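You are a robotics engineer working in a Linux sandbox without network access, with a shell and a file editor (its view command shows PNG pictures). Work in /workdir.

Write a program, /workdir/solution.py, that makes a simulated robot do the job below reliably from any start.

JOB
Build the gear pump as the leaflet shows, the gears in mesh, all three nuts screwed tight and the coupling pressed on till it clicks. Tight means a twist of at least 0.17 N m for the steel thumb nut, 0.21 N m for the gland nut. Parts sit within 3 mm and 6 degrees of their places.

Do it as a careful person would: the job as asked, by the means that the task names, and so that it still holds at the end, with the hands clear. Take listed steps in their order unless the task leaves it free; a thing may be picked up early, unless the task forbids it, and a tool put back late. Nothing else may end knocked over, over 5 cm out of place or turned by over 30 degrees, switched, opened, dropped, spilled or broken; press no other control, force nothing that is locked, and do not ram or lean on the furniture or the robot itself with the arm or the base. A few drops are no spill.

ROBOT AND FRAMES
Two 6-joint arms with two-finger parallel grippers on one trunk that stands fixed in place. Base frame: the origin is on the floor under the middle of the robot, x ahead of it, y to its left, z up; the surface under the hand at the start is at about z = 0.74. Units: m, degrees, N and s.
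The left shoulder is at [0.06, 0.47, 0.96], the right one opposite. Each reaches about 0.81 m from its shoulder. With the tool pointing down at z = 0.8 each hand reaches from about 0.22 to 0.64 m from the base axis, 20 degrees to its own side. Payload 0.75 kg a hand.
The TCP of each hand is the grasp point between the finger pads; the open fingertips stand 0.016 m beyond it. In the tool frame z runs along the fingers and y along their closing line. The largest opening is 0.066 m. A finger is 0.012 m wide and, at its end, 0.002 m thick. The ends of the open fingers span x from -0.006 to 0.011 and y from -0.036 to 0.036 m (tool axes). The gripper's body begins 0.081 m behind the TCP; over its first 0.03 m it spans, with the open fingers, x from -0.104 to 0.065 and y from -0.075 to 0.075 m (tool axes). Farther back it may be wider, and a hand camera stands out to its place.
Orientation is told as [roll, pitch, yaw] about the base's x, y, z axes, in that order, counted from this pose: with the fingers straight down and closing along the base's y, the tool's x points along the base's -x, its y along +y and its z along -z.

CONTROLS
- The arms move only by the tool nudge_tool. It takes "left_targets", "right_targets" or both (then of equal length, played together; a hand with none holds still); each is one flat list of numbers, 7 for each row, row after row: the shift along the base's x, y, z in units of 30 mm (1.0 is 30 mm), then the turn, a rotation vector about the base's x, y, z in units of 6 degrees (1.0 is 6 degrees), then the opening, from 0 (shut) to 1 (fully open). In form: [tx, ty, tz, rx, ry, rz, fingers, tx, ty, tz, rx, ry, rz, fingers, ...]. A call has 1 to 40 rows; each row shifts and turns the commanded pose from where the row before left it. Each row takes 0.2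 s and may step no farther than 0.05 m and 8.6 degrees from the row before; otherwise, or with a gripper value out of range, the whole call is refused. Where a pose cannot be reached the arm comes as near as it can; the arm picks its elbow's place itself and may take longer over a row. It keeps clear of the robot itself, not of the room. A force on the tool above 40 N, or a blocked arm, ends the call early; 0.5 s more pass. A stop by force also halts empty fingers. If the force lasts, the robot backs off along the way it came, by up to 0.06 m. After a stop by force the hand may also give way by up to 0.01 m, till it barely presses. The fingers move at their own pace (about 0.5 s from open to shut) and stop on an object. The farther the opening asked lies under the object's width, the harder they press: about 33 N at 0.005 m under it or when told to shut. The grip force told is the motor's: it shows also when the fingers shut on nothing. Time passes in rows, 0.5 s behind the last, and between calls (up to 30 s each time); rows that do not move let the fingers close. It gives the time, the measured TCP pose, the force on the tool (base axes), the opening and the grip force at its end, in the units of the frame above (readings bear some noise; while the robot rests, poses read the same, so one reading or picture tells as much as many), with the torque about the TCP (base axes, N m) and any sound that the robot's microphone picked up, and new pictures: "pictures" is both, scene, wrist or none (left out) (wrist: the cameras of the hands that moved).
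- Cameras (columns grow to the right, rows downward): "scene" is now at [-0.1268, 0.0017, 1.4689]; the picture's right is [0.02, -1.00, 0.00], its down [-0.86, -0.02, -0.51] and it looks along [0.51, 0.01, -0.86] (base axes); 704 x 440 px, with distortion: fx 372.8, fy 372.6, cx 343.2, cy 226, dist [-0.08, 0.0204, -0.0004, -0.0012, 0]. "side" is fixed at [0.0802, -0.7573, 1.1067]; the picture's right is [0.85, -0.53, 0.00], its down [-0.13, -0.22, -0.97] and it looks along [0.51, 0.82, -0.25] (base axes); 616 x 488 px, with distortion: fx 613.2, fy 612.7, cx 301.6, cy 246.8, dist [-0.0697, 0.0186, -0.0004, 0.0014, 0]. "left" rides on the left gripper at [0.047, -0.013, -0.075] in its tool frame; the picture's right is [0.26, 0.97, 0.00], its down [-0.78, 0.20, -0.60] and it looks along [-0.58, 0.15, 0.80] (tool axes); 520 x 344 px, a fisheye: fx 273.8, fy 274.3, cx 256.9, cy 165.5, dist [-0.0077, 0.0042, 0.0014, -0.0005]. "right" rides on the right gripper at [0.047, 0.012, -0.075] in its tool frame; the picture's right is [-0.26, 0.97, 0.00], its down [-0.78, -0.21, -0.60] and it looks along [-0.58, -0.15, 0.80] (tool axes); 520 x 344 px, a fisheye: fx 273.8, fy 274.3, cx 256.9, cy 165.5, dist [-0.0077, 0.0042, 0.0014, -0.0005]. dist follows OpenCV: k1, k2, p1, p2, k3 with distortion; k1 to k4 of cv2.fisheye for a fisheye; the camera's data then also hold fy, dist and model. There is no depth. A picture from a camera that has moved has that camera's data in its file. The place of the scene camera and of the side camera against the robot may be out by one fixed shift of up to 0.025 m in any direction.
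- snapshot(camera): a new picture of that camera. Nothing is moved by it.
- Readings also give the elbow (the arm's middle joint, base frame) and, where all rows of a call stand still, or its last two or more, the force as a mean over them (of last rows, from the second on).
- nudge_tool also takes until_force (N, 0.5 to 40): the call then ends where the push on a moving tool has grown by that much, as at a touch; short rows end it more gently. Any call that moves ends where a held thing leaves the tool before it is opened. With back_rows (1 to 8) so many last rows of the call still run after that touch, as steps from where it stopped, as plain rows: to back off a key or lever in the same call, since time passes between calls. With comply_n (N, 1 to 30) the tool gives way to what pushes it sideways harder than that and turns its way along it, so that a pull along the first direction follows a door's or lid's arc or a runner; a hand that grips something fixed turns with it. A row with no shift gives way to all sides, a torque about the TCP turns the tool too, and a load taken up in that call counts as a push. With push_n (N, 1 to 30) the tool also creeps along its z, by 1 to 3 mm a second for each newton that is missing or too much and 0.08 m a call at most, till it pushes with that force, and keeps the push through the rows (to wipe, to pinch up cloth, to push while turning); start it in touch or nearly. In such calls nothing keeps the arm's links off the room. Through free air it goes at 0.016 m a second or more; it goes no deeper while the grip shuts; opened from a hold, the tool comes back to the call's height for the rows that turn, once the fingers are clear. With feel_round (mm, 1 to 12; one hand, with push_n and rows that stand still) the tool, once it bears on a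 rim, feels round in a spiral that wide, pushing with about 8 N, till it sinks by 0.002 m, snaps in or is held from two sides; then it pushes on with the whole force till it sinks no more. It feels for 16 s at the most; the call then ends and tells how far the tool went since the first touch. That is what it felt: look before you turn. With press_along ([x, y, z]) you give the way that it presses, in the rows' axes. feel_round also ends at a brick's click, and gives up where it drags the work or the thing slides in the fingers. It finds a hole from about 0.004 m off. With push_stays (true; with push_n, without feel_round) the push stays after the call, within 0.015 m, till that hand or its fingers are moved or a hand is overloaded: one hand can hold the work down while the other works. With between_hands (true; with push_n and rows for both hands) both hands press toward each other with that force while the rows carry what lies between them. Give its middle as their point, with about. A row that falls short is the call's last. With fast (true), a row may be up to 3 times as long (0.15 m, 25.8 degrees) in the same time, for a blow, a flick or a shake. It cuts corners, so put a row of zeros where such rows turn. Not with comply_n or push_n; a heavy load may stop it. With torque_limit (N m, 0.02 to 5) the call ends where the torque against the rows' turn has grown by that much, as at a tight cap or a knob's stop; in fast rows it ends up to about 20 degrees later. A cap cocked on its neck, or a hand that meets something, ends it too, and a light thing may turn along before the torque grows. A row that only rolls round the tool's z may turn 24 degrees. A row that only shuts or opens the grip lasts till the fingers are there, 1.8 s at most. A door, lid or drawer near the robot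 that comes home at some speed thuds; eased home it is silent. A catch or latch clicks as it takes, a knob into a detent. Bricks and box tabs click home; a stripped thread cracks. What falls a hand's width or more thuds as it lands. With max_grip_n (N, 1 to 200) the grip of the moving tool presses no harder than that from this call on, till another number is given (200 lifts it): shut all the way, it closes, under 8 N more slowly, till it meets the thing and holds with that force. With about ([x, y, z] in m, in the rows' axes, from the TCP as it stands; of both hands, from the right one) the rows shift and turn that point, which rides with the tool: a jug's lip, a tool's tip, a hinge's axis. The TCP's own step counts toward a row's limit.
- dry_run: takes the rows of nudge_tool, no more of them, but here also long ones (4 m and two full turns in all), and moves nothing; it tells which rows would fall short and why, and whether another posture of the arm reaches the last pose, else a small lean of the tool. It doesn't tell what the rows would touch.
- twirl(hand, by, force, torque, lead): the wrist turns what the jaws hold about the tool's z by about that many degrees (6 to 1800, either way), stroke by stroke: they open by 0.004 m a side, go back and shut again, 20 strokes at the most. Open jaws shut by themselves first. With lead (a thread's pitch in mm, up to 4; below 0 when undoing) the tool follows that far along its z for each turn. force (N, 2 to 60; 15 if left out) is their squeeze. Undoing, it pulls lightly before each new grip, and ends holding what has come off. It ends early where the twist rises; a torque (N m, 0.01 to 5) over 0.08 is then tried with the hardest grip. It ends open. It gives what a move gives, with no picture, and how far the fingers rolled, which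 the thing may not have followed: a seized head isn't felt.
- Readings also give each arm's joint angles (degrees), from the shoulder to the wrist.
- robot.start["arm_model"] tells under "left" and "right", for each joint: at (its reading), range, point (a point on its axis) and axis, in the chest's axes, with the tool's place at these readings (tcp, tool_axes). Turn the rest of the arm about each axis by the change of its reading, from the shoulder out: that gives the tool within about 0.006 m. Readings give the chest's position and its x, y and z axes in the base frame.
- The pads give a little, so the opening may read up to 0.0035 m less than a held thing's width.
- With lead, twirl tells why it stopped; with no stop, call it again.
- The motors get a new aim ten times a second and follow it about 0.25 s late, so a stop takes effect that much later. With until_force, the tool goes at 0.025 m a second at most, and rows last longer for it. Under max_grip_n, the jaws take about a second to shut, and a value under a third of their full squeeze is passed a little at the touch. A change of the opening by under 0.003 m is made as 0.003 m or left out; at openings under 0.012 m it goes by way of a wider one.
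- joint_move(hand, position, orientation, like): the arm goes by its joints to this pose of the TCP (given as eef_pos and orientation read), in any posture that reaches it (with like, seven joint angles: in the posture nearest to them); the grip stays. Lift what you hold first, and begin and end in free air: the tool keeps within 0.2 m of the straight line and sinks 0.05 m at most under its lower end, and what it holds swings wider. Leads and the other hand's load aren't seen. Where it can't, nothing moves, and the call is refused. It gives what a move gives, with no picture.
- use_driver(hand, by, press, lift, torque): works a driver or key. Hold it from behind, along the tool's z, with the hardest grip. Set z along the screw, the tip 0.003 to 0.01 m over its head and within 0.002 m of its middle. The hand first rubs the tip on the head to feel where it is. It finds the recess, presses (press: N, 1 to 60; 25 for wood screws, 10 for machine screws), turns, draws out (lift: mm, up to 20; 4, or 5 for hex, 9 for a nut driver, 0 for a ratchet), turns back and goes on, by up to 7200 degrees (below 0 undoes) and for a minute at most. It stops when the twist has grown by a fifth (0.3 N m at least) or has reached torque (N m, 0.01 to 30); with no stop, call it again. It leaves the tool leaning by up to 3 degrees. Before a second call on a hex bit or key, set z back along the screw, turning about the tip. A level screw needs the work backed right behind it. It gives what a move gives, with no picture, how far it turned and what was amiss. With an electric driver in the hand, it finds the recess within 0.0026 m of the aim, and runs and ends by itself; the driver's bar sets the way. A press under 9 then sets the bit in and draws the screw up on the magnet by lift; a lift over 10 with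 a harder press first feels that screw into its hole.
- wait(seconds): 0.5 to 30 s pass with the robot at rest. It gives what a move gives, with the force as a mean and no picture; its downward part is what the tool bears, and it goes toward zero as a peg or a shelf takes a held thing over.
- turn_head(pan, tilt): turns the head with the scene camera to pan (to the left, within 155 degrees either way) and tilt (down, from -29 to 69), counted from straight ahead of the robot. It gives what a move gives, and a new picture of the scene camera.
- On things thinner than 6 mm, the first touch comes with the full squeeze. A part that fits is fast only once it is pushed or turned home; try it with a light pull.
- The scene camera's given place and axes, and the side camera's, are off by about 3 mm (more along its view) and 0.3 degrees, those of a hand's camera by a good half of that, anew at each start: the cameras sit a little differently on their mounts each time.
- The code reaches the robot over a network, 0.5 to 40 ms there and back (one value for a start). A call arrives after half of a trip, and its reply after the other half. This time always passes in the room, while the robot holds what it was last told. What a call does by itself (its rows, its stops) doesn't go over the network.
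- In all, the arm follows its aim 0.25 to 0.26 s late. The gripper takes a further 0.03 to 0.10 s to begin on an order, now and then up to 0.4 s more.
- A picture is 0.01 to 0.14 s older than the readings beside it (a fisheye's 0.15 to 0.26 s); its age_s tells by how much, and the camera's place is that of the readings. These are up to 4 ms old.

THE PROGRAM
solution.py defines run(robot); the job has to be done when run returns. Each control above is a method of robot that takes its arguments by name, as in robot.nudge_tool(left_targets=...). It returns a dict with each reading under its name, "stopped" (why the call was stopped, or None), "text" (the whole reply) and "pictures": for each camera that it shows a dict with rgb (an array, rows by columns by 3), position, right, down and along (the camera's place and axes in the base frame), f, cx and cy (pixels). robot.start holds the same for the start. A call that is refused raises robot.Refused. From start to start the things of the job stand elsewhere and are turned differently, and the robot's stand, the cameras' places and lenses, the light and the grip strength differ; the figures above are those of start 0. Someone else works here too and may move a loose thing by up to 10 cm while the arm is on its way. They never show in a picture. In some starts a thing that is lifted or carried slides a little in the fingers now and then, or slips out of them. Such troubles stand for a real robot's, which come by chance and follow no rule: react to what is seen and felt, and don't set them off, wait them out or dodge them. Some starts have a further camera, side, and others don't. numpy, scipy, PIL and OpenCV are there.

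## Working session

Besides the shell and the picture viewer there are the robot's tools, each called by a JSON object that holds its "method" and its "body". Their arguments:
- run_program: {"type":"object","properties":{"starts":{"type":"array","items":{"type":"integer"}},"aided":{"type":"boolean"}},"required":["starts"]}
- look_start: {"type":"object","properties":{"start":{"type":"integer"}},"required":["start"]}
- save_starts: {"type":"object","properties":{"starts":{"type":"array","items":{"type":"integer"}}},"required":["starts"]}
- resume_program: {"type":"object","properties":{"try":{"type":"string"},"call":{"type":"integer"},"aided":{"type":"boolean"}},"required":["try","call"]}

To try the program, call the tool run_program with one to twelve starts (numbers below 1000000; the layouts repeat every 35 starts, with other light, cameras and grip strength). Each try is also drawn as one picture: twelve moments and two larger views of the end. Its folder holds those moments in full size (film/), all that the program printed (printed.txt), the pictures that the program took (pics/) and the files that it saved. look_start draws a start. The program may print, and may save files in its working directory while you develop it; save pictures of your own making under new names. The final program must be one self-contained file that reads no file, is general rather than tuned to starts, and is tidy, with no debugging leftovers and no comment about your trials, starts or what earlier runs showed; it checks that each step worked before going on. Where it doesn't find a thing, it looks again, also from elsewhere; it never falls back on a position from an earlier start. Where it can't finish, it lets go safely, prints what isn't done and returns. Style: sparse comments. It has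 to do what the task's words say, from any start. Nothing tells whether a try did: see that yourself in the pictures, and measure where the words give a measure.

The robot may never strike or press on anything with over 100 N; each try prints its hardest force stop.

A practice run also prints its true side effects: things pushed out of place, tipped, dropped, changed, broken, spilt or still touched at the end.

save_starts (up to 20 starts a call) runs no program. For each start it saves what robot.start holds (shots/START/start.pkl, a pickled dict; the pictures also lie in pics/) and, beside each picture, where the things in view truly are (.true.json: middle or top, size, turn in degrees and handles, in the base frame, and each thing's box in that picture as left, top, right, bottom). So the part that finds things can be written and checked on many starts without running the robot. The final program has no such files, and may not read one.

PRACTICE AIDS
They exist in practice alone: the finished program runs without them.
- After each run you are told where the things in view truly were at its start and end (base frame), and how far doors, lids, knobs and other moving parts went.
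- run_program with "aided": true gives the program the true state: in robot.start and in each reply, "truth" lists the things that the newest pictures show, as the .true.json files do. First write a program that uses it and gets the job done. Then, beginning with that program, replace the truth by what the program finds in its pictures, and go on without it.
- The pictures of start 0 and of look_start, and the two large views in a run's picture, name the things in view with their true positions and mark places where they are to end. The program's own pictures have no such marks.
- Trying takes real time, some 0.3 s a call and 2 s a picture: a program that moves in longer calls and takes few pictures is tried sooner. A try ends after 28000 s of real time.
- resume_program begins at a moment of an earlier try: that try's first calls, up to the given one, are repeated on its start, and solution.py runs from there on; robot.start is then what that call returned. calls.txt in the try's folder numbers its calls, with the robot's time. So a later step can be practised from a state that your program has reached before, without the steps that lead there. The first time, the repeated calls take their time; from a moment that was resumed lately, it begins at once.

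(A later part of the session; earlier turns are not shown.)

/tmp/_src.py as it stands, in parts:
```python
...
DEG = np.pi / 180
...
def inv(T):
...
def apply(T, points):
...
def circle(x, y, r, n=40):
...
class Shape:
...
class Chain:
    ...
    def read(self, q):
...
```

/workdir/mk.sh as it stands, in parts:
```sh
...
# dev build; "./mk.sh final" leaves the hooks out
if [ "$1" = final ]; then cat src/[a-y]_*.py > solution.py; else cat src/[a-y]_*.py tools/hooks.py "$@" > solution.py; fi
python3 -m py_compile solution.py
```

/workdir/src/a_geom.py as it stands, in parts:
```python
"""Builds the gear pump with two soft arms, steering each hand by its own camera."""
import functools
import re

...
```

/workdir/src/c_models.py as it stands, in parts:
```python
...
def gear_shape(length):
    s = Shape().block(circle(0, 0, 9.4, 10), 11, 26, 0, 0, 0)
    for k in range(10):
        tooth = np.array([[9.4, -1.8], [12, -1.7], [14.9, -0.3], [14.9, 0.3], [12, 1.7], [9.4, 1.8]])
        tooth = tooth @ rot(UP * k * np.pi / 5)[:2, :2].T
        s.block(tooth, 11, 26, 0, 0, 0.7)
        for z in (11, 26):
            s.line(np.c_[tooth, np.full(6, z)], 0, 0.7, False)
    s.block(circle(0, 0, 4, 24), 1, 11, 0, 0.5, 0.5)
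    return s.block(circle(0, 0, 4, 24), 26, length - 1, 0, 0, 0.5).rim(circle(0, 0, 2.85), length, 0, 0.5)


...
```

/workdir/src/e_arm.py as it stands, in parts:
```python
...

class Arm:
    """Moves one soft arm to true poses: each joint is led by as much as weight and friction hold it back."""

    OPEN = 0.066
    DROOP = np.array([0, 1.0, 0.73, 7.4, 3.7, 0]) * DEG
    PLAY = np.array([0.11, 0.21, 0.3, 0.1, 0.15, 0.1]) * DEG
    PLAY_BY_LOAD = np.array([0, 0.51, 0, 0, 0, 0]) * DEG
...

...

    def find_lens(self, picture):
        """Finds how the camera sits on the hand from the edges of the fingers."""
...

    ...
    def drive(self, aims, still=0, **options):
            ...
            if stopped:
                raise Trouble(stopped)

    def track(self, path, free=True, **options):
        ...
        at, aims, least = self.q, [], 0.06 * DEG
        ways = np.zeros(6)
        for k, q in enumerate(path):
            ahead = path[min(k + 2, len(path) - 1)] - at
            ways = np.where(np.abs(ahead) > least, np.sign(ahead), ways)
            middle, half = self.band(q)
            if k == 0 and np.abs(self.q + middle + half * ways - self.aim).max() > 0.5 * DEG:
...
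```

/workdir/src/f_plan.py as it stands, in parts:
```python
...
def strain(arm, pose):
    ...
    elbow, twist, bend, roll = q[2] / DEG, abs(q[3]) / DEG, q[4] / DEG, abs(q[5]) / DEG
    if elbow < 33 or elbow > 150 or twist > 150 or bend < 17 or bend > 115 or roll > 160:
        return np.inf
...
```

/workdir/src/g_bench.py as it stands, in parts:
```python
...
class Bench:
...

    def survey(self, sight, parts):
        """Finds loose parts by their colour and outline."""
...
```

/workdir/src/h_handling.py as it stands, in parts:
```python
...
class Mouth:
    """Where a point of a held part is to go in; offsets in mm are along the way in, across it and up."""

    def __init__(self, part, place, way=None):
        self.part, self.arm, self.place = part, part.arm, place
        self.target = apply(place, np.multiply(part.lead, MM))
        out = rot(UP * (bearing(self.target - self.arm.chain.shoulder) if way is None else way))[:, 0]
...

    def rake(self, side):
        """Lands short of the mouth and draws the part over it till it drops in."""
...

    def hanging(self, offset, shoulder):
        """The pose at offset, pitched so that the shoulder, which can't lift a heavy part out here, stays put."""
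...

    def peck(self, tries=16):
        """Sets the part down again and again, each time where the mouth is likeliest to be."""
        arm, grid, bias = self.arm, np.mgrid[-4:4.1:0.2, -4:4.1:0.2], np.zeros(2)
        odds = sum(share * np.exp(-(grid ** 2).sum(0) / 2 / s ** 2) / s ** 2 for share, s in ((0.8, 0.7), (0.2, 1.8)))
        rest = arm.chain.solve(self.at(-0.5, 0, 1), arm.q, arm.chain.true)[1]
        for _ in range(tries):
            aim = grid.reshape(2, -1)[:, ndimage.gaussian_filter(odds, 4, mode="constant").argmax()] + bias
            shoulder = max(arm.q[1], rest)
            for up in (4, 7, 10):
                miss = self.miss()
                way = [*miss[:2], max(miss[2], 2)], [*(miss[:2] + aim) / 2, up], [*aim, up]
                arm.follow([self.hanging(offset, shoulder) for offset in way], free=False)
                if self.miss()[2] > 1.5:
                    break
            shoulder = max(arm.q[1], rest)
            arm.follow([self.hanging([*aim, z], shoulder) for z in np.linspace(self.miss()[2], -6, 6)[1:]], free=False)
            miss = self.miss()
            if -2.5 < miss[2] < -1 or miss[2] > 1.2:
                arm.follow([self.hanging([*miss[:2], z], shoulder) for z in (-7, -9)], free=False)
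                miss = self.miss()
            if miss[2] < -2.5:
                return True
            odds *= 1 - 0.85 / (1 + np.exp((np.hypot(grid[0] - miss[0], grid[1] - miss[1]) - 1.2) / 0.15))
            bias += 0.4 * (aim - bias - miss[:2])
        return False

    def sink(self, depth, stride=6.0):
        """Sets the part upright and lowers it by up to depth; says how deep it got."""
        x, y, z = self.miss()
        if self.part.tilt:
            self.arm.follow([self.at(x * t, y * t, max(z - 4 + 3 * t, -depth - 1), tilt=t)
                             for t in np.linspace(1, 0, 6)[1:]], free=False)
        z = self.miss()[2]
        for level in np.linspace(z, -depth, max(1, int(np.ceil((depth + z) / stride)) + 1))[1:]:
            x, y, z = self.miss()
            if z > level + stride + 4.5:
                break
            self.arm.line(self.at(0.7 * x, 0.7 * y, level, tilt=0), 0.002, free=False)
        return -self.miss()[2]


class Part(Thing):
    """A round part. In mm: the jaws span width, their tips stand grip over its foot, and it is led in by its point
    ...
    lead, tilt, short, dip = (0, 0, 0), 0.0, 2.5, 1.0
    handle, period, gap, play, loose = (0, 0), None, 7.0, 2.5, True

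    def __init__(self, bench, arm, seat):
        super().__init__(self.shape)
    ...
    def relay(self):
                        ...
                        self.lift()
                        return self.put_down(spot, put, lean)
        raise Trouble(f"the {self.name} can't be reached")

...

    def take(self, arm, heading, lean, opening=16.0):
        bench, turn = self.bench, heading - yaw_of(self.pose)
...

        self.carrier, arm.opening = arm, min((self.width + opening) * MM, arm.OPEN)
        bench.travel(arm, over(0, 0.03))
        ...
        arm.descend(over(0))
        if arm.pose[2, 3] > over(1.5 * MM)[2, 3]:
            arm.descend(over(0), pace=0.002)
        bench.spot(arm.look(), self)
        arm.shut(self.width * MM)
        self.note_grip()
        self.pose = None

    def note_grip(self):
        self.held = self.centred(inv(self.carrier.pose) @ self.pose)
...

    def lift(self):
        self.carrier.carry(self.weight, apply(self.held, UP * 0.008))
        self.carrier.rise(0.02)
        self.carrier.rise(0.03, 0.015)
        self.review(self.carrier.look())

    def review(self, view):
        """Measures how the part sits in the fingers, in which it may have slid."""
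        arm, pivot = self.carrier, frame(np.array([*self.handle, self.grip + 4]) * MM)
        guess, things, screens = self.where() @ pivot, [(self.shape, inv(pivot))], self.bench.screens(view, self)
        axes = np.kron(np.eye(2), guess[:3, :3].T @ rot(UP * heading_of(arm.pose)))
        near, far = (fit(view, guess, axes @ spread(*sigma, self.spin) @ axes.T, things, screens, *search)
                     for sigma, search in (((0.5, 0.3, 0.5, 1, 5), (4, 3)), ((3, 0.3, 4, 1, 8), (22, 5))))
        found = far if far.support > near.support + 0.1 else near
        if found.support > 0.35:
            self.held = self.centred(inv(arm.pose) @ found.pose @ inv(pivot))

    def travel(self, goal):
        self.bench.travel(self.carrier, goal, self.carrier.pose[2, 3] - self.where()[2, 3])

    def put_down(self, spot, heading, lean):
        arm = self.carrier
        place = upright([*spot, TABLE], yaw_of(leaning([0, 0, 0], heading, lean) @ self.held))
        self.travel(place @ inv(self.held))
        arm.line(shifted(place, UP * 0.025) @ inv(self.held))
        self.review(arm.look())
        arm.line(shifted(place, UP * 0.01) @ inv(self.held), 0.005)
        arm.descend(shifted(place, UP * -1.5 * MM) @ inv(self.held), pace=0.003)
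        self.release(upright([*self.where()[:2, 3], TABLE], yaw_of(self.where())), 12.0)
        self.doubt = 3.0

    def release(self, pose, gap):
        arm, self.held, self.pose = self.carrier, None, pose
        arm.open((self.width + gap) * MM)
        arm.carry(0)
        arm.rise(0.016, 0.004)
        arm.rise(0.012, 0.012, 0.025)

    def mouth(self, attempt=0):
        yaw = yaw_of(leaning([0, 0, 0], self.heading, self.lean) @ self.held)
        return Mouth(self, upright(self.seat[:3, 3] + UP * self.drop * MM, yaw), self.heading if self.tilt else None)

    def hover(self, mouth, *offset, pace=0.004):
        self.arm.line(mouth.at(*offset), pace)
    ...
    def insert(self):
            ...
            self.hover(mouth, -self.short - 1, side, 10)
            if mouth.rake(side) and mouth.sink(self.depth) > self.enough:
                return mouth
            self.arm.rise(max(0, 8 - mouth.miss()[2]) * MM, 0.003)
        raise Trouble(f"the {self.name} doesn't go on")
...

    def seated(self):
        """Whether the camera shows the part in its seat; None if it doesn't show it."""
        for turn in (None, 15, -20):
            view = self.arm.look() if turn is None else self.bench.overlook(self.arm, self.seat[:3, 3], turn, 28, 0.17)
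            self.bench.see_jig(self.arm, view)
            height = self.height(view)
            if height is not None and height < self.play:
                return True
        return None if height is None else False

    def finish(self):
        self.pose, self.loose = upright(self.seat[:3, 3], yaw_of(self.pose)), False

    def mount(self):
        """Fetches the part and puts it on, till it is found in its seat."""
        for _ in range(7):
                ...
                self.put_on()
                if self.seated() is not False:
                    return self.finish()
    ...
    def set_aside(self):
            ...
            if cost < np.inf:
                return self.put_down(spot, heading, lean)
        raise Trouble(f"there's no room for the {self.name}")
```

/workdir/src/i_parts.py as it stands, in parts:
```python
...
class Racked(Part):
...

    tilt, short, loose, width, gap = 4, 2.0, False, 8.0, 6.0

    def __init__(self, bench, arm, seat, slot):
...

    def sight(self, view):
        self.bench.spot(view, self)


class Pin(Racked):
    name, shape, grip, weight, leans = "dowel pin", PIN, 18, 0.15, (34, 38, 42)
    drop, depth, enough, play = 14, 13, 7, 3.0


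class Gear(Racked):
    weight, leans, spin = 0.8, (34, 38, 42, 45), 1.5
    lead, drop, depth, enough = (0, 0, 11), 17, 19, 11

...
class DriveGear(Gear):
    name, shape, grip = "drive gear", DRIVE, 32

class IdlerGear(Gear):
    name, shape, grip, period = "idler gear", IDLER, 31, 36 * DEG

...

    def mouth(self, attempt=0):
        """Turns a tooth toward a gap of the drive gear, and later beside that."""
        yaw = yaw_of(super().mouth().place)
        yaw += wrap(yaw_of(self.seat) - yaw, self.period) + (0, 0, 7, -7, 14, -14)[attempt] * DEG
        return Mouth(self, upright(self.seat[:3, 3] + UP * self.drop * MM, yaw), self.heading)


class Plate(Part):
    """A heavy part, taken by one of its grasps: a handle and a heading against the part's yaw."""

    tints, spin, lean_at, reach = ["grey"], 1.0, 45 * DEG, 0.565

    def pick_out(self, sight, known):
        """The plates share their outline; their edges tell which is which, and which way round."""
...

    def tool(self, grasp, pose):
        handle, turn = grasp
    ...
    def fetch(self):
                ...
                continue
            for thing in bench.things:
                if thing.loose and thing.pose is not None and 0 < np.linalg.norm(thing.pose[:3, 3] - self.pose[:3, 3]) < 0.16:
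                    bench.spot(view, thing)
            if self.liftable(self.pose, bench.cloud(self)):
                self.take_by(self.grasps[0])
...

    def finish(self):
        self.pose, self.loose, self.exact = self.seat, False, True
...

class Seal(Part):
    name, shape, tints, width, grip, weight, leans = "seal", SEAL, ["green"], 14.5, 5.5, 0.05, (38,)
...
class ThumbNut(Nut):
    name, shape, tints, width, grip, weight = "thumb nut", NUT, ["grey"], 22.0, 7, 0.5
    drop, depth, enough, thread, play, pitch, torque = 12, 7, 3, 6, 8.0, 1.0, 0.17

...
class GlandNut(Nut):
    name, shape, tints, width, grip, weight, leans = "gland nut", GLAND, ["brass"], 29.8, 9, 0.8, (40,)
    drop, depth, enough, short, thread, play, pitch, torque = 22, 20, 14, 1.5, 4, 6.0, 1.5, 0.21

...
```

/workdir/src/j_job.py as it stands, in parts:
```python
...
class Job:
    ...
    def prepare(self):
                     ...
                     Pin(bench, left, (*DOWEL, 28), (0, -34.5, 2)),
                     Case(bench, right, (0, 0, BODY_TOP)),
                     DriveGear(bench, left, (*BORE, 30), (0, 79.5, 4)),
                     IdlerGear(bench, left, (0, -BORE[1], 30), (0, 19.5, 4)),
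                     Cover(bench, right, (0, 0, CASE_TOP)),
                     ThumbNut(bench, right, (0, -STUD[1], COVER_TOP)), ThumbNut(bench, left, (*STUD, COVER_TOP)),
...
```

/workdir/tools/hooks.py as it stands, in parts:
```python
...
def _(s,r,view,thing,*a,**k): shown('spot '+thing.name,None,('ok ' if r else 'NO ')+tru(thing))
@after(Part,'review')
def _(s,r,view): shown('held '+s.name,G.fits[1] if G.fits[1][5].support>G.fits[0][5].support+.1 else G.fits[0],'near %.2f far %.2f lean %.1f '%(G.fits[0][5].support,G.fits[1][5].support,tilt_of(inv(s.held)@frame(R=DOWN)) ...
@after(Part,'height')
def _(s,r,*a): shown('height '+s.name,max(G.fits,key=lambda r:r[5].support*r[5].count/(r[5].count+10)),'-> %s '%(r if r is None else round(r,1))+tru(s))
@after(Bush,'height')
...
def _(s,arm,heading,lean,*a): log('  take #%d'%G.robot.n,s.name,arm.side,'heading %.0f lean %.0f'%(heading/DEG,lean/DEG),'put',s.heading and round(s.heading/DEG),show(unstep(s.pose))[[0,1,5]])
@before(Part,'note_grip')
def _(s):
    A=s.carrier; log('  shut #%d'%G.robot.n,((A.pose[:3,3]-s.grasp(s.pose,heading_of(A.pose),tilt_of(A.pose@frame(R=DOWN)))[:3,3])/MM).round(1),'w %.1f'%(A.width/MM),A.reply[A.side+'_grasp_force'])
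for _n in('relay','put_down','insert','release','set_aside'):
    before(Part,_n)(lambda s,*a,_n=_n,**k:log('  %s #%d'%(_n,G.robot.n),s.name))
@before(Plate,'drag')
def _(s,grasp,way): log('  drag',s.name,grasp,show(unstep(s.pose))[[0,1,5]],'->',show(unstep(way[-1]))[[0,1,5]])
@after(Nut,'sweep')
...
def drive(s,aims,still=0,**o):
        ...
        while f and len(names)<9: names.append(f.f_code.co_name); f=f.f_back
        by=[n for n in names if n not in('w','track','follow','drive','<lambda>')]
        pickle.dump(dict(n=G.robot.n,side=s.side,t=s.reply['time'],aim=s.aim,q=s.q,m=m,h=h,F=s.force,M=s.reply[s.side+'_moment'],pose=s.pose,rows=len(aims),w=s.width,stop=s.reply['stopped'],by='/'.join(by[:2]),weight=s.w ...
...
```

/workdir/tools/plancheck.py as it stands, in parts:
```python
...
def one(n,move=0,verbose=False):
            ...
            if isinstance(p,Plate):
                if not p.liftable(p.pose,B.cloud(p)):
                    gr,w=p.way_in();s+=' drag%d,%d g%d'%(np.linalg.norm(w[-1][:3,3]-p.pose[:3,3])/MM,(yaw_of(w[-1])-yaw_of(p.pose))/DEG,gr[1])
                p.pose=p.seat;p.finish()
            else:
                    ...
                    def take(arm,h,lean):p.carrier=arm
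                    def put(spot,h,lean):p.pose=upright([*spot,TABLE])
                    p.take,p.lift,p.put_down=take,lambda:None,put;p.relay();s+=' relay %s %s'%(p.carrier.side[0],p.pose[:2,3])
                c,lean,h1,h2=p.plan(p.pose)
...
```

```bash
cd /workdir && cp -r src src_043 && cat tools/sub.py && python3 - <<'E'
import sys; sys.path.insert(0,'tools')
from sub import sub
# gear model
sub('src/c_models.py','''    s = Shape().block(circle(0, 0, 9.4, 10), 11, 26, 0, 0, 0)
''','''    low, high = 12.0, 27.6
    s = Shape().block(circle(0, 0, 9.4, 10), low, high, 0, 0, 0)
''')
sub('src/c_models.py','''        s.block(tooth, 11, 26, 0, 0, 0.7)
        for z in (11, 26):''','''        s.block(tooth, low, high, 0, 0, 0.7)
        for z in (low, high):''')
sub('src/c_models.py','''24), 1, 11, 0, 0.5, 0.5)
    return s.block(circle(0, 0, 4, 24), 26, length - 1''','''24), 1, low, 0, 0.5, 0.5)
    return s.block(circle(0, 0, 4, 24), high, length - 1''')
# arm
sub('src/e_arm.py','''class Arm:
''','''class Blocked(Trouble):
    """A move has been stopped."""


class Arm:
''')
sub('src/e_arm.py','raise Trouble(stopped)','raise Blocked(stopped)')
sub('src/e_arm.py','''        ways = np.zeros(6)
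        for k, q in enumerate(path):
            ahead = path[min(k + 2, len(path) - 1)] - at
            ways = np.where(np.abs(ahead) > least, np.sign(ahead), ways)
''','''        ways, spent = np.zeros(6), self.weight > HEAVY and self.out(self.pose) > self.LIFTS + 0.05
        for k, q in enumerate(path):
            ahead = path[min(k + 2, len(path) - 1)] - at
            ways = np.where(np.abs(ahead) > least, np.sign(ahead), ways)
            ways[1] = max(ways[1], 0) if spent else ways[1]
''')
sub('src/e_arm.py','''    OPEN = 0.066
''','''    OPEN = 0.066
    LIFTS = 0.555  # farther out, the shoulder can't raise a heavy part
''')
sub('src/e_arm.py','''    def find_lens(self, picture):''','''    def out(self, pose):
        return np.linalg.norm(pose[:2, 3] - self.chain.shoulder[:2])

    def find_lens(self, picture):''')
sub('src/f_plan.py','''    if elbow < 33 or elbow > 150 or''','''    if q[1] > 67.5 * DEG or elbow < 33 or elbow > 150 or''')
E
grep -n "q\[1\]" src/f_plan.py
```

```text
def sub(f,a,b,n=1):
    f='/workdir/'+f;s=open(f).read();assert a in s,(f,a);assert n!=1 or s.count(a)==1,(f,a,s.count(a));open(f,'w').write(s.replace(a,b))
47:    if q[1] > 67.5 * DEG or elbow < 33 or elbow > 150 or twist > 150 or bend < 17 or bend > 115 or roll > 160:
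```

```bash
cd /workdir && cat > /tmp/eff.py <<'E'
import sys;sys.path.insert(0,'/workdir/tools')
from dev import *
import dev
g=dev.load_src();globals().update({k:v for k,v in g.items() if not k.startswith('__')})
class R: Refused=KeyError
r=R();r.start=pickle.load(open('/workdir/shots/0/start.pkl','rb'))
L,Rr=Arm(r,'left'),Arm(r,'right')
def eff(A,p,h,lean,w,c=(0,0,0)):
    T=pinch(np.array(p),h*DEG,lean*DEG);q=A.chain.posture(T)
    if q is None: return None
    A.weight=w;A.centre=apply(inv(T),np.array(p)+c);m,hh=A.band(q)
    return 'r %.3f mid %.2f half %.2f lead %.2f q %s strain %.1f'%(A.out(T),m[1]/DEG,hh[1]/DEG,(m[1]-hh[1])/DEG,(q/DEG).round(),strain(A,T))
print('cover .57',eff(Rr,[.56,-.19,.752],45,45,5.5))
print('cover .66',eff(Rr,[.66,-.18,.752],45,45,5.5))
print('case lobe table',eff(Rr,[.51,-.226,.7425],0,45,4.5,(0,.046,0)))
print('case lobe jig',eff(Rr,[.575,-.016,.82],0,45,4.5,(0,.046,0)))
print('cover jig R',eff(Rr,[.575,.0425,.86],45,45,5.5))
print('cover jig L',eff(L,[.575,.0425,.86],-40,40,5.5))
print('case flats jig L',eff(L,[.575,.047,.82],-90,47,4.5,(0,-.017,0)),eff(L,[.575,.047,.7845],-90,47,4.5,(0,-.017,0)))
print('bare jig R',eff(Rr,[.575,-.024,.82],20,42,0.5))
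for x,y,h in((.51,-.18,90),(.51,-.18,105),(.531,-.11,90),(.48,-.2,75),(.42,.1,60),(.36,0,90),(.33,0,90)):
    print('case flats R',x,y,h,[eff(Rr,[x,y,.7425],h,l,4.5) for l in(35,45)])
for x,y,h in((.42,.117,-90),(.36,.017,-90),(.33,.017,-90),(.36,.05,-90)):
    print('case flats L',x,y,h,eff(L,[x,y,.7425],h,47,4.5))
E
python3 /tmp/eff.py; python3 - <<'E'
import sys;sys.path.insert(0,'/workdir/tools')
from dev import *
# heaviest shoulder leads with which a heavy part really rose
import glob
for f in sorted(glob.glob('/workdir/runs/04[34]*/drive.pkl')):
    D=stream(f);out=[]
    for a,b in zip(D,D[1:]):
        if b['weight']>4 and a['side']==b['side'] and 'rise' in b['by'] and b['rows']:
            out.append('%.2f/%.2f/%.0f'%(np.linalg.norm(b['pose'][:2,3]-[.06,-.47]),(b['aim']-b['q'])[1]/DEG,np.linalg.norm(b['F'])))
    print(f[14:24],out[:12])
E
```

```text
cover .57 r 0.568 mid -2.03 half 1.06 lead -3.09 q [  24.   42.   99.  105.   15. -121.] strain inf
cover .66 r 0.661 mid -2.40 half 1.22 lead -3.62 q [ 21.  56.  68.  53.  22. -68.] strain 1.5
case lobe table r 0.507 mid -1.71 half 0.94 lead -2.65 q [  39.   39.  110. -103.   27.  134.] strain 1.7
case lobe jig r 0.682 mid -2.38 half 1.24 lead -3.62 q [ 51.  62.  41. -43.  53.  70.] strain 1.6
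cover jig R r 0.721 mid -2.61 half 1.31 lead -3.92 q [45. 57. 43.  0. 35. -0.] strain 1.2
cover jig L r 0.665 mid -2.40 half 1.22 lead -3.62 q [40. 45. 65.  0. 31. -1.] strain 0.1
case flats jig L r 0.662 mid -2.30 half 1.21 lead -3.51 q [ 28.  61.  44.  49.  60. -82.] strain 1.4 r 0.662 mid -2.30 half 1.22 lead -3.52 q [ 28.  65.  43.  50.  57. -85.] strain 1.5
bare jig R r 0.677 mid -1.51 half 0.96 lead -2.48 q [ 46.  53.  59. -32.  34.  47.] strain 0.2
case flats R 0.51 -0.18 90 ['r 0.534 mid -1.88 half 1.04 lead -2.92 q [  21.   46.   85.   48.   46. -103.] strain 0.3', 'r 0.532 mid -1.86 half 1.02 lead -2.88 q [  18.   48.   88.   63.   49. -118.] strain 0.5']
case flats R 0.51 -0.18 105 ['r 0.535 mid -1.94 half 1.07 lead -3.01 q [  20.   51.   75.   42.   58. -109.] strain 0.2', 'r 0.534 mid -1.93 half 1.06 lead -2.99 q [  17.   54.   75.   53.   62. -119.] strain 0.3']
case flats R 0.531 -0.11 90 ['r 0.591 mid -2.08 half 1.12 lead -3.20 q [ 27.  54.  69.  43.  48. -90.] strain 0.2', 'r 0.590 mid -2.05 half 1.11 lead -3.15 q [  24.   55.   73.   59.   48. -106.] strain 0.4']
case flats R 0.48 -0.2 75 ['r 0.498 mid -1.70 half 0.95 lead -2.65 q [  22.   38.  103.   62.   31. -106.] strain 0.6', 'r 0.495 mid -1.67 half 0.94 lead -2.60 q [  19.   40.  107.   84.   36. -129.] strain 0.9']
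case flats R 0.42 0.1 60 ['r 0.672 mid -2.28 half 1.20 lead -3.48 q [57. 60. 57.  3. 28. -5.] strain 0.4', 'r 0.669 mid -2.23 half 1.17 lead -3.40 q [ 57.  57.  69.  12.  10. -14.] strain inf']
case flats R 0.36 0 90 ['r 0.556 mid -1.89 half 1.03 lead -2.92 q [ 50.  44.  91.  54.  27. -85.] strain 0.7', 'r 0.553 mid -1.85 half 1.01 lead -2.86 q [  47.   44.   97.   85.   29. -117.] strain 1.1']
case flats R 0.33 0 90 ['r 0.540 mid -1.83 half 1.00 lead -2.83 q [ 53.  41.  96.  58.  24. -88.] strain 1.2', 'r 0.537 mid -1.78 half 0.98 lead -2.77 q [  50.   42.  102.   93.   27. -124.] strain 1.5']
case flats L 0.42 0.117 -90 r 0.500 mid -1.69 half 0.95 lead -2.64 q [  29.   42.  104.   82.   40. -131.] strain 0.8
case flats L 0.36 0.017 -90 r 0.538 mid -1.79 half 0.99 lead -2.78 q [  45.   43.  101.   92.   31. -127.] strain 1.1
case flats L 0.33 0.017 -90 r 0.522 mid -1.72 half 0.96 lead -2.68 q [  48.   41.  106.  100.   30. -133.] strain 1.4
case flats L 0.36 0.05 -90 r 0.511 mid -1.70 half 0.95 lead -2.64 q [  42.   41.  107.   95.   33. -133.] strain 1.1
043_start0 []
043_start1 ['0.51/-2.86/18', '0.51/-2.76/18']
043_start2 ['0.51/-2.87/19', '0.51/-2.79/17', '0.55/-2.97/18', '0.55/-2.99/15']
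043_start3 ['0.52/-2.85/18', '0.52/-2.90/17']
044_start1 ['0.51/-2.98/17', '0.51/-2.93/16', '0.51/-2.82/18', '0.51/-2.79/17', '0.52/-2.93/19', '0.52/-2.99/18', '0.51/-2.92/18', '0.51/-2.73/17', '0.51/-2.69/18', '0.51/-2.82/17', '0.51/-3.05/19', '0.51/-2.95/17']
044_start4 ['0.49/-2.71/17', '0.49/-2.63/16', '0.48/-2.63/17', '0.48/-2.60/16', '0.48/-2.48/18', '0.48/-2.56/17', '0.48/-1.59/5', '0.49/-2.69/18', '0.49/-2.66/17', '0.48/-2.66/18', '0.48/-2.65/17', '0.48/-2.60/18']
044_start6 ['0.53/-2.91/18', '0.53/-2.76/18', '0.53/-3.07/17', '0.53/-2.82/17', '0.53/-1.81/6', '0.54/-2.90/17', '0.54/-2.87/18', '0.54/-3.02/18', '0.54/-2.97/17', '0.54/-3.01/16', '0.54/-3.15/18', '0.54/-2.95/18']
```

```bash
cd /workdir && python3 - <<'E'
import sys,re; sys.path.insert(0,'tools')
from sub import sub
H='src/h_handling.py'; P='src/i_parts.py'
sub('src/a_geom.py','import functools\n','import contextlib\nimport functools\n')
sub(H,'''across it and up."""

''','''across it and up."""

    JIGGLES = [(0, 0, 0), (-1.5, 0, 0), (0, 1.5, 1), (0, -1.5, -1), (2, 0, 0), (-2, 3, -1.5), (-2, -3, 1.5), (-4, 0, 0)]

''')
s=open('/workdir/'+H).read()
a=s.index('    def rake(self, side):'); b=s.index('    def hanging(')
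s=s[:a]+'''    def press(self, poses):
        """A move in touch; where it is stopped, the readings tell how far it got."""
        with contextlib.suppress(Blocked):
            self.arm.follow(poses, free=False)

    def rake(self, side):
        """Lands short of the mouth and draws the part over it till it drops in."""
        arm, short, dip = self.arm, self.part.short, self.part.dip
        arm.line(self.at(-short - 0.7, side, 4), 0.003)
        aside = side - 0.5 * (self.miss()[1] - side)
        self.press([self.at(-short + 0.1 * k, aside, 4 - 1.75 * k) for k in range(1, 5)])
        for _ in range(int((short + 6) / 1.5)):
            x, y, z = self.miss()
            if z < -dip or x > 2.5:
                break
            arm.slide(np.array([1.5, 0.5 * (side - y), -0.4]) @ self.axes * MM, 0.0004)
        return self.miss()[2] < -0.8

'''+s[b:]
a=s.index('    def peck(self'); b=s.index('class Part(Thing)')
s=s[:a]+'''    def peck(self, tries=16):
        """Sets the part down again and again, each time where the mouth is likeliest to be."""
        arm, grid, bias = self.arm, np.mgrid[-4:4.1:0.2, -4:4.1:0.2], np.zeros(2)
        odds = sum(share * np.exp(-(grid ** 2).sum(0) / 2 / s ** 2) / s ** 2 for share, s in ((0.8, 0.7), (0.2, 1.8)))
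        rest = arm.chain.solve(self.at(-0.5, 0, 1), arm.q, arm.chain.true)[1]
        for _ in range(tries):
            aim = grid.reshape(2, -1)[:, ndimage.gaussian_filter(odds, 4, mode="constant").argmax()] + bias
            shoulder = max(arm.q[1], rest)
            for up in (4, 7, 10):
                miss = self.miss()
                way = [*miss[:2], max(miss[2], 2)], [*(miss[:2] + aim) / 2, up], [*aim, up]
                self.press([self.hanging(offset, shoulder) for offset in way])
                if self.miss()[2] > 1.5:
                    break
            shoulder = max(arm.q[1], rest)
            self.press([self.hanging([*aim, z], shoulder) for z in np.linspace(self.miss()[2], -6, 6)[1:]])
            miss = self.miss()
            if -2.5 < miss[2] < -1 or miss[2] > 1.2:
                self.press([self.hanging([*miss[:2], z], shoulder) for z in (-7, -9)])
                miss = self.miss()
            if miss[2] < -2.5 and self.depth() > 2.5:
                return True
            odds *= 1 - 0.85 / (1 + np.exp((np.hypot(grid[0] - miss[0], grid[1] - miss[1]) - 1.2) / 0.15))
            bias += 0.4 * (aim - bias - miss[:2])
        return False

    def level(self):
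        """Sets a tilted part upright in the mouth."""
        x, y, z = self.miss()
        self.press([self.at(x * t, y * t, max(z - 4 + 3 * t, -self.part.depth - 1), tilt=t) for t in np.linspace(1, 0, 6)[1:]])

    def settle(self, patience):
        """Lowers the part stride by stride, and jiggles it where it sticks."""
        depth, deepest, stuck = self.part.depth, self.miss()[2], 0
        while deepest > 1 - depth and stuck < patience:
            (x, y, z), (dx, dy, yaw) = self.miss(), self.JIGGLES[stuck]
            goal = np.array([0.4 * x - 0.8 + dx, 0.4 * y + dy, max(z - 5, -depth - 2)])
            self.press([self.at(*goal * t + np.array([x, y, z]) * (1 - t), tilt=0, yaw=yaw * DEG) for t in (0.35, 0.7, 1)])
            z = self.miss()[2]
            deepest, stuck = min(deepest, z), 0 if z < deepest - 1.2 else stuck + 1

    def depth(self):
        """How deep the part is in, after a look at whether it has given way in the fingers."""
        self.part.review(self.arm.look())
        return -self.miss()[2]


'''+s[b:]
open('/workdir/'+H,'w').write(s)
sub(H,'''    handle, period, gap, play, loose = (0, 0), None, 7.0, 2.5, True
''','''    handle, period, gap, play, loose = (0, 0), None, 7.0, 2.5, True
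    creep, swing = 3.0, 8.0
''')
sub(H,'''                        return self.put_down(spot, put, lean)
''','''                        return self.put_down(self.facing([*spot, TABLE], put, lean))
''')
sub(H,'''        if arm.pose[2, 3] > over(1.5 * MM)[2, 3]:
            arm.descend(over(0), pace=0.002)
        bench.spot(arm.look(), self)
''','''        bench.spot(arm.look(), self)
        if np.linalg.norm((arm.pose - over(0))[:2, 3]) > 2 * MM:
            arm.line(over(0), 0.002)
        if arm.pose[2, 3] > over(1.5 * MM)[2, 3]:
            arm.descend(over(0), pace=0.002)
''')
s=open('/workdir/'+H).read()
a=s.index('    def lift(self):'); b=s.index('    def release(')
s=s[:a]+'''    def lift(self):
        self.carrier.carry(self.weight, apply(self.held, UP * 0.008))
        self.carrier.rise(0.02)
        self.carrier.rise(0.03, 0.015)
        return self.review(self.carrier.look())

    def review(self, view):
        """Measures how the part sits in the fingers, in which it may have slid or swung."""
        arm, pivot = self.carrier, frame(np.array([*self.handle, self.grip + 4]) * MM)
        guess, things, screens = self.where() @ pivot, [(self.shape, inv(pivot))], self.bench.screens(view, self)
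        axes = np.kron(np.eye(2), guess[:3, :3].T @ rot(UP * heading_of(arm.pose)))

        def attempt(pitch, forward, up, swing, *search):
            cov = axes @ spread(forward, 0.3, up, 1, swing, self.spin) @ axes.T
            return fit(view, guess @ step(axes[:, 4] * pitch * DEG), cov, things, screens, *search)

        near = attempt(0, 0.5, 0.5, min(5, self.swing), 4, 3)
        far = best_fit(attempt(k * self.swing, self.creep, 4, self.swing, 22, 5) for k in (0, -1, 1)[:1 + 2 * (near.support < 0.6)])
        found = far if far.support > near.support + 0.1 else near
        if found.support > 0.35:
            self.held = self.centred(inv(arm.pose) @ found.pose @ inv(pivot))
        return found.support > 0.35

    def travel(self, goal):
        self.bench.travel(self.carrier, goal, self.carrier.pose[2, 3] - self.where()[2, 3])

    def facing(self, point, heading, lean):
        """The held part's pose at point when the hand has that heading."""
        return upright(point, yaw_of(leaning([0, 0, 0], heading, lean) @ self.held))

    def put_down(self, place):
        arm = self.carrier
        self.travel(place @ inv(self.held))
        arm.line(shifted(place, UP * 0.025) @ inv(self.held))
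        self.review(arm.look())
        arm.line(shifted(place, UP * 0.01) @ inv(self.held), 0.005)
        arm.descend(shifted(place, UP * -1.5 * MM) @ inv(self.held), pace=0.003)
        if self.where()[2, 3] > TABLE + 1.5 * MM:
            arm.descend(shifted(place, UP * -1.5 * MM) @ inv(self.held), pace=0.002)
        self.release(upright([*self.where()[:2, 3], TABLE], yaw_of(self.where())), 12.0)
        self.doubt = 3.0

'''+s[b:]
a=s.index('    def mouth(self, attempt=0):'); b=s.index('    def hover(')
s=s[:a]+'''    def mouth(self, attempt=0):
        place = self.facing(self.seat[:3, 3] + UP * self.drop * MM, self.heading, self.lean)
        return Mouth(self, place, self.heading if self.tilt else None)

'''+s[b:]
open('/workdir/'+H,'w').write(s)
sub(H,'''            if mouth.rake(side) and mouth.sink(self.depth) > self.enough:
                return mouth
''','''            if mouth.rake(side):
                if self.tilt:
                    mouth.level()
                mouth.settle(4)
                if mouth.depth() > self.enough:
                    return mouth
''')
s=open('/workdir/'+H).read()
a=s.index('    def seated(self):'); b=s.index('    def finish(')
s=s[:a]+'''    def seated(self):
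        """Whether the camera shows the part in its seat. If it isn't seen there at all, its place is unknown."""
        seen = False
        for turn in (None, 15, -20):
            view = self.arm.look() if turn is None else self.bench.overlook(self.arm, self.seat[:3, 3], turn, 28, 0.17)
            self.bench.see_jig(self.arm, view)
            height = self.height(view)
            if height is not None and height < self.play:
                return True
            seen |= height is not None
        self.pose = self.pose if seen else None
        print(f"{self.name}: it isn't in its seat")
        return False

'''+s[b:]
open('/workdir/'+H,'w').write(s)
sub(H,'if self.seated() is not False:','if self.seated():')
sub(H,'return self.put_down(spot, heading, lean)','return self.put_down(self.facing([*spot, TABLE], heading, lean))')

# parts
sub(P,'''    tilt, short, loose, width, gap = 4, 2.0, False, 8.0, 6.0
''','''    tilt, short, loose, width, gap = 4, 3.0, False, 8.0, 6.0
''')
sub(P,'''    def sight(self, view):
        self.bench.spot(view, self)
''','''    def sight(self, view):
        self.bench.spot(view, self)

    def fetch(self):
        if self.pose is None:
            self.pose = self.bench.rack.pose @ self.slot
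        super().fetch()
''')
sub(P,'''18, 0.15, (34, 38, 42)
    drop, depth, enough, play = 14, 13, 7, 3.0''','''18, 0.15, (40, 44, 48)
    drop, depth, enough, play, creep, swing = 14, 13, 7, 3.0, 0.7, 1.5''')
sub(P,'(0, 0, 11), 17, 19, 11','(0, 0, 12), 16, 16, 10')
sub(P,'"drive gear", DRIVE, 32','"drive gear", DRIVE, 33')
sub(P,'IDLER, 31, 36','IDLER, 32, 36')
s=open('/workdir/'+P).read()
a=s.index('class Plate(Part)'); b=s.index('    def pick_out(',a)
s=s[:a]+'''class Plate(Part):
    """A heavy part. A grasp is a handle, a heading against the part's yaw and a lean; the first one reaches the seat."""

    tints, spin = ["grey"], 1.0

'''+s[b:]
a=s.index('    def tool(self, grasp, pose)'); b=s.index('class Seal(Part)')
s=s[:a]+'''    def effort(self, arm, grasp, pose, cloud, reach=np.inf, gap=2 * MM):
        """The strain of a grasp; infinite where the hand has no room or is farther out than reach."""
        handle, turn, lean = grasp
        tool = pinch(apply(pose, np.array([*handle, self.grip]) * MM), yaw_of(pose) + turn * DEG, lean * DEG)
        cost = strain(arm, tool) if arm.out(tool) < reach else np.inf
        return cost if cost < np.inf and hand((self.width + 10) * MM).clearance(tool, cloud) > gap else np.inf

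    def ready(self):
        return self.effort(self.arm, self.grasps[0], self.pose, self.bench.cloud(self), Arm.LIFTS) < np.inf

    def fetch(self):
        bench = self.bench
        bench.refresh()
        for _ in range(4):
            if self.pose is None:
                bench.seek(self)
            arm = self.arm if self.ready() else min(bench.left, bench.right, key=lambda a: a.out(self.pose))
            view = bench.overlook(arm, self.pose[:3, 3])
            if not bench.spot(view, self, [self.pose, self.pose @ upright([0, 0, 0], np.pi)]):
                self.pose = None
                continue
            bench.spot_near(view, self, 0.16)
            if not self.ready():
                self.relay(arm)
            elif arm is self.arm:
                self.take_by(arm, self.grasps[0])
                return self.lift()
        raise Trouble(f"the {self.name} can't be lifted")

    def relay(self, arm):
        """Carries the part to where its own arm can lift it; from far out it is first drawn over the table."""
        cloud = self.bench.cloud(self)
        tree, rim = cKDTree(cloud[:, :2]), self.shape.cloud[np.abs(self.shape.cloud[:, 2] - 5 * MM) < 3.5 * MM]

        def gap(pose):
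            return tree.query(apply(pose, rim)[:, :2])[0].min()

        places = [upright([*spot, TABLE], yaw_of(self.seat) + a * DEG)
                  for spot in self.bench.free_spots(self, 0.04)[::2] if spot[0] > 0.32 for a in (0, -20, 20)]
        goals = [(self.effort(self.arm, self.grasps[0], p, cloud, Arm.LIFTS - 0.012, 6 * MM), p) for p in places if gap(p) > 0.012]
        goals = [(cost + 10 * arm.out(p) - 20 * min(gap(p), 0.03), p) for cost, p in goals if cost < np.inf]
        goals = sorted(goals, key=lambda g: g[0])[:60]
        options = []
        for grasp in self.grasps:
            first = self.effort(arm, grasp, self.pose, cloud)
            if first < np.inf:
                options += [(first + cost + self.effort(arm, grasp, p, cloud, 0.66, 6 * MM), grasp, p) for cost, p in goals]
        tried = []
        for cost, grasp, goal in sorted(options, key=lambda o: o[0]):
            if cost < np.inf and grasp not in tried:
                tried.append(grasp)
                way = self.way_in(arm, grasp, cloud, gap)
                if way is not None:
                    self.take_by(arm, grasp)
                    self.drag(way)
                    self.lift()
                    return self.put_down(goal)
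        raise Trouble(f"there's no way to bring the {self.name} nearer")

    def way_in(self, arm, grasp, cloud, gap):
        """The shortest clear way over the table to a pose from which the part can be lifted."""
        if self.effort(arm, grasp, self.pose, cloud, Arm.LIFTS) < np.inf:
            return []
        start, yaw, least = self.pose[:3, 3], yaw_of(self.pose), min(6 * MM, gap(self.pose) - MM)
        goals = [(np.linalg.norm(spot - start[:2]) + 0.05 * abs(turn), spot, turn)
                 for spot in self.bench.free_spots(self, 0.03) for turn in np.arange(-45, 46, 15) * DEG]
        for length, spot, turn in sorted(goals, key=lambda g: g[0]):
            shift = np.r_[spot, TABLE] - start
            if length < 0.3 and self.effort(arm, grasp, upright(start + shift, yaw + turn), cloud, Arm.LIFTS) < np.inf:
                way = [upright(start + shift * t, yaw + turn * t) for t in np.linspace(0, 1, int(length / 0.005) + 2)[1:]]
                if all(gap(p) > least for p in way) and all(self.effort(arm, grasp, p, cloud) < np.inf for p in way[::3]):
                    return way
        return None

    def take_by(self, arm, grasp):
        self.handle, turn, lean = grasp
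        self.take(arm, yaw_of(self.pose) + turn * DEG, lean * DEG)

    def drag(self, way):
        self.carrier.carry(0.6 * self.weight, apply(self.held, UP * 0.008))
        for k in range(0, len(way), 6):
            self.carrier.follow([pose @ inv(self.held) for pose in way[k:k + 6]], free=False)

    def lift(self):
        arm, start, place = self.carrier, self.carrier.pose, self.where()
        if not super().lift() or tilt_of(self.where()) > 10 * DEG:
            arm.line(start, 0.005, free=False)
            self.release(place, 10.0)
            self.doubt = 6.0
            raise Trouble(f"the {self.name} hangs askew")

    def note_grip(self):
        self.doubt = 2.0
        self.bench.spot(self.carrier.look(), self)
        self.held = inv(self.carrier.pose) @ self.pose

    def centred(self, held):
        return held

    def mouth(self, attempt=0):
        return Mouth(self, shifted(self.seat, UP * self.drop * MM))

    def put_on(self):
        mouth = self.mouth()
        if np.abs(mouth.miss()[:2]).max() > 20:
            self.approach(mouth)
        self.engage(mouth)
        mouth.settle(8)
        if mouth.depth() < self.enough:
            raise Trouble(f"the {self.name} sticks")
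        self.release(self.seat, self.gap)

    def finish(self):
        self.pose, self.loose, self.exact = self.seat, False, True


class Case(Plate):
    name, shape, width, grip, weight, gap = "gear case", CASE, 56.0, 2.5, 4.5, 10.0
    grasps = [((0, 17), -90, 47)] + [((0, 0), turn, lean) for turn in (90, -90) for lean in (32, 38, 45)]
    lead, drop, depth, enough, short = (*STUD, 0), 38, 38, 8, 4.0

    def mouth(self, attempt=0):
        mouth = super().mouth()
        mouth.tilt = self.seat[:3, 0] * -4 * DEG
        return mouth

    def approach(self, mouth):
        self.travel(mouth.at(-7, 0, 45))
        self.hover(mouth, -7, 0, 28, pace=0.015)
        self.hover(mouth, -5.6, 0, 16, pace=0.006)
        mouth.rake(0)

    def engage(self, mouth):
        """Hooks the near end on its stud, then swings the far end over the other."""
        def far_end():
            relative = inv(mouth.place) @ self.where()
            return apply(relative, np.multiply(self.lead, -MM))[2] / MM, yaw_of(relative)

        if mouth.depth() < 2.5 and not mouth.peck():
            raise Trouble("the case doesn't find the near stud")
        x, y, z = mouth.miss()
        if far_end()[0] > 0:
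            mouth.press([mouth.at(x, y, -6, tilt=t) for t in np.linspace(1, -0.25, 7)[1:]])
        for swing in (1, -1, 2, -2, 3, -3):
            if far_end()[0] < -2.5:
                mouth.depth()
                if far_end()[0] < -2.5:
                    return
            mouth.press([mouth.at(x, y, -6, tilt=-0.25, yaw=a) for a in np.linspace(far_end()[1], swing * DEG, 6)[1:]])
        if far_end()[0] > -2.5:
            raise Trouble("the case doesn't find the far stud")


class Cover(Plate):
    name, shape, width, grip, weight, gap = "cover", COVER, 22.0, 12, 5.5, 8.0
    grasps = [(BORE, -40, 40)] + [(BORE, turn, lean) for turn in (30, 45, 60, 75, 90, 110, 135, 0, -70) for lean in (36, 45)]
    lead, drop, depth, enough = (*BORE, 0), 54, 54, 51

    def approach(self, mouth):
        self.bench.travel(self.arm, mouth.at(-6, 0, 33), 0.048)
        self.hover(mouth, -4, 0, 20, pace=0.006)
        self.hover(mouth, -3, 0, 9)

    def engage(self, mouth):
        """The drive shaft gives way to a rake, so the cover is set down on it straight."""
        if mouth.miss()[2] > -2.5 and not mouth.peck():
            raise Trouble("the cover doesn't find the shaft")


'''+s[b:]
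open('/workdir/'+P,'w').write(s)
sub(P,'drop, depth, enough, thread, play, pitch, torque = 12, 7, 3,','drop, depth, enough, thread, play, pitch, torque = 12, 6, 3,')
sub(P,'= 22, 20, 14, 1.5, 4, 6.0','= 22, 18, 14, 1.5, 4, 6.0')
sub(H,'def take(self, arm, heading, lean, opening=16.0):','def take(self, arm, heading, lean):')
sub(H,'min((self.width + opening) * MM, arm.OPEN)','min((self.width + 16) * MM, arm.OPEN)')
sub(H,'''        for thing in bench.things:
            if thing.loose and thing.pose is not None and 0 < np.linalg.norm(thing.pose[:3, 3] - self.pose[:3, 3]) < 0.07:
                bench.spot(view, thing)
        if hand((self.width + 12) * MM)''','''        bench.spot_near(view, self, 0.07)
        if hand((self.width + 10) * MM)''')
sub('src/g_bench.py','''    def survey(self, sight, parts):''','''    def spot_near(self, view, part, radius):
        for thing in self.things:
            if thing.loose and thing.pose is not None and 0 < np.linalg.norm(thing.pose[:3, 3] - part.pose[:3, 3]) < radius:
                self.spot(view, thing)

    def survey(self, sight, parts):''')
sub('src/j_job.py','Case(bench, right,','Case(bench, left,')
sub('src/j_job.py','Cover(bench, right,','Cover(bench, left,')
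# hooks
sub('tools/hooks.py','''@before(Plate,'drag')
def _(s,grasp,way): log('  drag',s.name,grasp,show(unstep(s.pose))[[0,1,5]],'->',show(unstep(way[-1]))[[0,1,5]])''','''@before(Plate,'drag')
def _(s,way): log('  drag #%d'%G.robot.n,s.name,s.handle,show(unstep(s.where()))[[0,1,5]],'->',way and show(unstep(way[-1]))[[0,1,5]])''')
sub('tools/hooks.py','''@after(Part,'review')
def _(s,r,view): shown('held '+s.name,G.fits[1] if G.fits[1][5].support>G.fits[0][5].support+.1 else G.fits[0],'near %.2f far %.2f lean %.1f '%(G.fits[0][5].support,G.fits[1][5].support,tilt_of(inv(s.held)@frame(R=DOWN))/DEG)+tru(s))''','''@after(Part,'review')
def _(s,r,view):
    n,f=G.fits[0],max(G.fits[1:],key=lambda r:r[5].count*r[5].support)
    shown('held '+s.name,f if f[5].support>n[5].support+.1 else n,'near %.2f far %.2f lean %.1f '%(n[5].support,f[5].support,tilt_of(inv(s.held)@frame(R=DOWN))/DEG)+tru(s))''')
sub('tools/hooks.py','''@before(Part,'note_grip')
def _(s):
''','''def shutlog(s):
''')
sub('tools/hooks.py','''for _n in('relay','put_down',''','''before(Part,'note_grip')(shutlog); before(Plate,'note_grip')(shutlog)
for _n in('relay','put_down',''')
sub('tools/hooks.py',"not in('w','track','follow','drive','<lambda>')","not in('w','track','follow','drive','<lambda>','press')")
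sub('tools/plancheck.py','''                if not p.liftable(p.pose,B.cloud(p)):
                    gr,w=p.way_in();s+=' drag%d,%d g%d'%(np.linalg.norm(w[-1][:3,3]-p.pose[:3,3])/MM,(yaw_of(w[-1])-yaw_of(p.pose))/DEG,gr[1])
''','''                L=[]
                p.take_by=lambda a,g:L.append('g%d,%d'%g[1:]);p.lift=lambda:None
                p.drag=lambda w:w and L.append('drag%d,%d'%(np.linalg.norm(w[-1][:3,3]-p.pose[:3,3])/MM,(yaw_of(w[-1])-yaw_of(p.pose))/DEG))
                p.put_down=lambda g:L.append('to %d,%d,%d'%(*g[:2,3]/MM,round(yaw_of(g)/DEG)))
                p.relay(B.right);s+=' '+' '.join(L)
''')
sub('tools/plancheck.py','''                    def put(spot,h,lean):p.pose=upright([*spot,TABLE])
                    p.take,p.lift,p.put_down=take,lambda:None,put;''','''                    def put(g):p.pose=g
                    p.facing=lambda pt,h,l:upright(pt)
                    p.take,p.lift,p.put_down=take,lambda:None,put;''')
E
./mk.sh && (time python3 tools/plancheck.py 0 1 & python3 tools/plancheck.py 2 3; wait)
```

```text
2 bush 1.4 l42 t-116 p-25 | bush 0.8 l42 t42 p-15 | dowel 2.3 l48 t32 p-57 | dowel 1.3 l40 t49 p-53 | gear  g90,32 to 375,89,-20 | drive 0.4 l38 t-83 p-55 | idler 6.2 l45 t-94 p-1 | cover g0,36 drag103,0 to 329,0,20 | thumb 0.5 l42 t116 p60 sw[76.  6.] | thumb 0.4 l38 t12 p-12 sw[ 13. -87.] | seal 0.3 l38 t-96 p-27 | gland relay r [0.34 0.  ] 0.3 l40 t-131 p-59 sw[  0. -80.] | coupl 0.3 l40 t-103 p-27
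0 bush 1.5 l42 t-119 p-25 | bush 0.8 l42 t-121 p-15 | dowel 2.3 l48 t32 p-57 | dowel 1.3 l40 t49 p-53 | gear  g90,32 to 404,30,0 | drive 0.4 l38 t-83 p-55 | idler 6.1 l45 t63 p-1 | cover g0,36 drag113,-14 to 344,0,20 | thumb 0.5 l42 t121 p60 sw[76.  6.] | thumb 0.4 l38 t-125 p-12 sw[ 13. -87.] | seal 0.2 l38 t-107 p-27 | gland relay r [0.34 0.  ] 0.3 l40 t-131 p-59 sw[  0. -80.] | coupl 0.3 l40 t-101 p-27
3 bush 1.5 l42 t-105 p-25 | bush 0.9 l42 t-115 p-15 | dowel 2.3 l48 t32 p-57 | dowel 1.3 l40 t49 p-53 | gear  g90,32 to 420,60,-20 | drive 0.4 l38 t-83 p-23 | idler 6.2 l45 t-101 p-1 | cover g30,36 drag142,29 to 329,104,20 | thumb 0.5 l42 t119 p20 sw[76.  6.] | thumb 0.4 l38 t1 p-12 sw[ 13. -87.] | seal 0.3 l38 t-89 p-27 | gland relay r [0.34 0.  ] 0.3 l40 t-131 p-59 sw[  0. -80.] | coupl 0.3 l40 t-111 p-51
1 bush 1.5 l42 t-115 p-25 | bush 0.8 l42 t37 p-15 | dowel 2.3 l48 t32 p-57 | dowel 1.3 l40 t49 p-53 | gear  g90,32 to 404,30,0 | drive 0.4 l38 t-83 p-55 | idler 6.2 l45 t56 p-1 | cover g0,36 drag93,0 to 329,0,20 | thumb 0.5 l42 t118 p60 sw[76.  6.] | thumb 0.6 l38 t-64 p-12 sw[ 13. -87.] | seal 0.2 l38 t-94 p-27 | gland relay r [0.34 0.  ] 0.3 l40 t-131 p-59 sw[  0. -80.] | coupl 0.3 l40 t-93 p-27
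real	0m31.313s
user	0m30.516s
sys	0m0.197s
```

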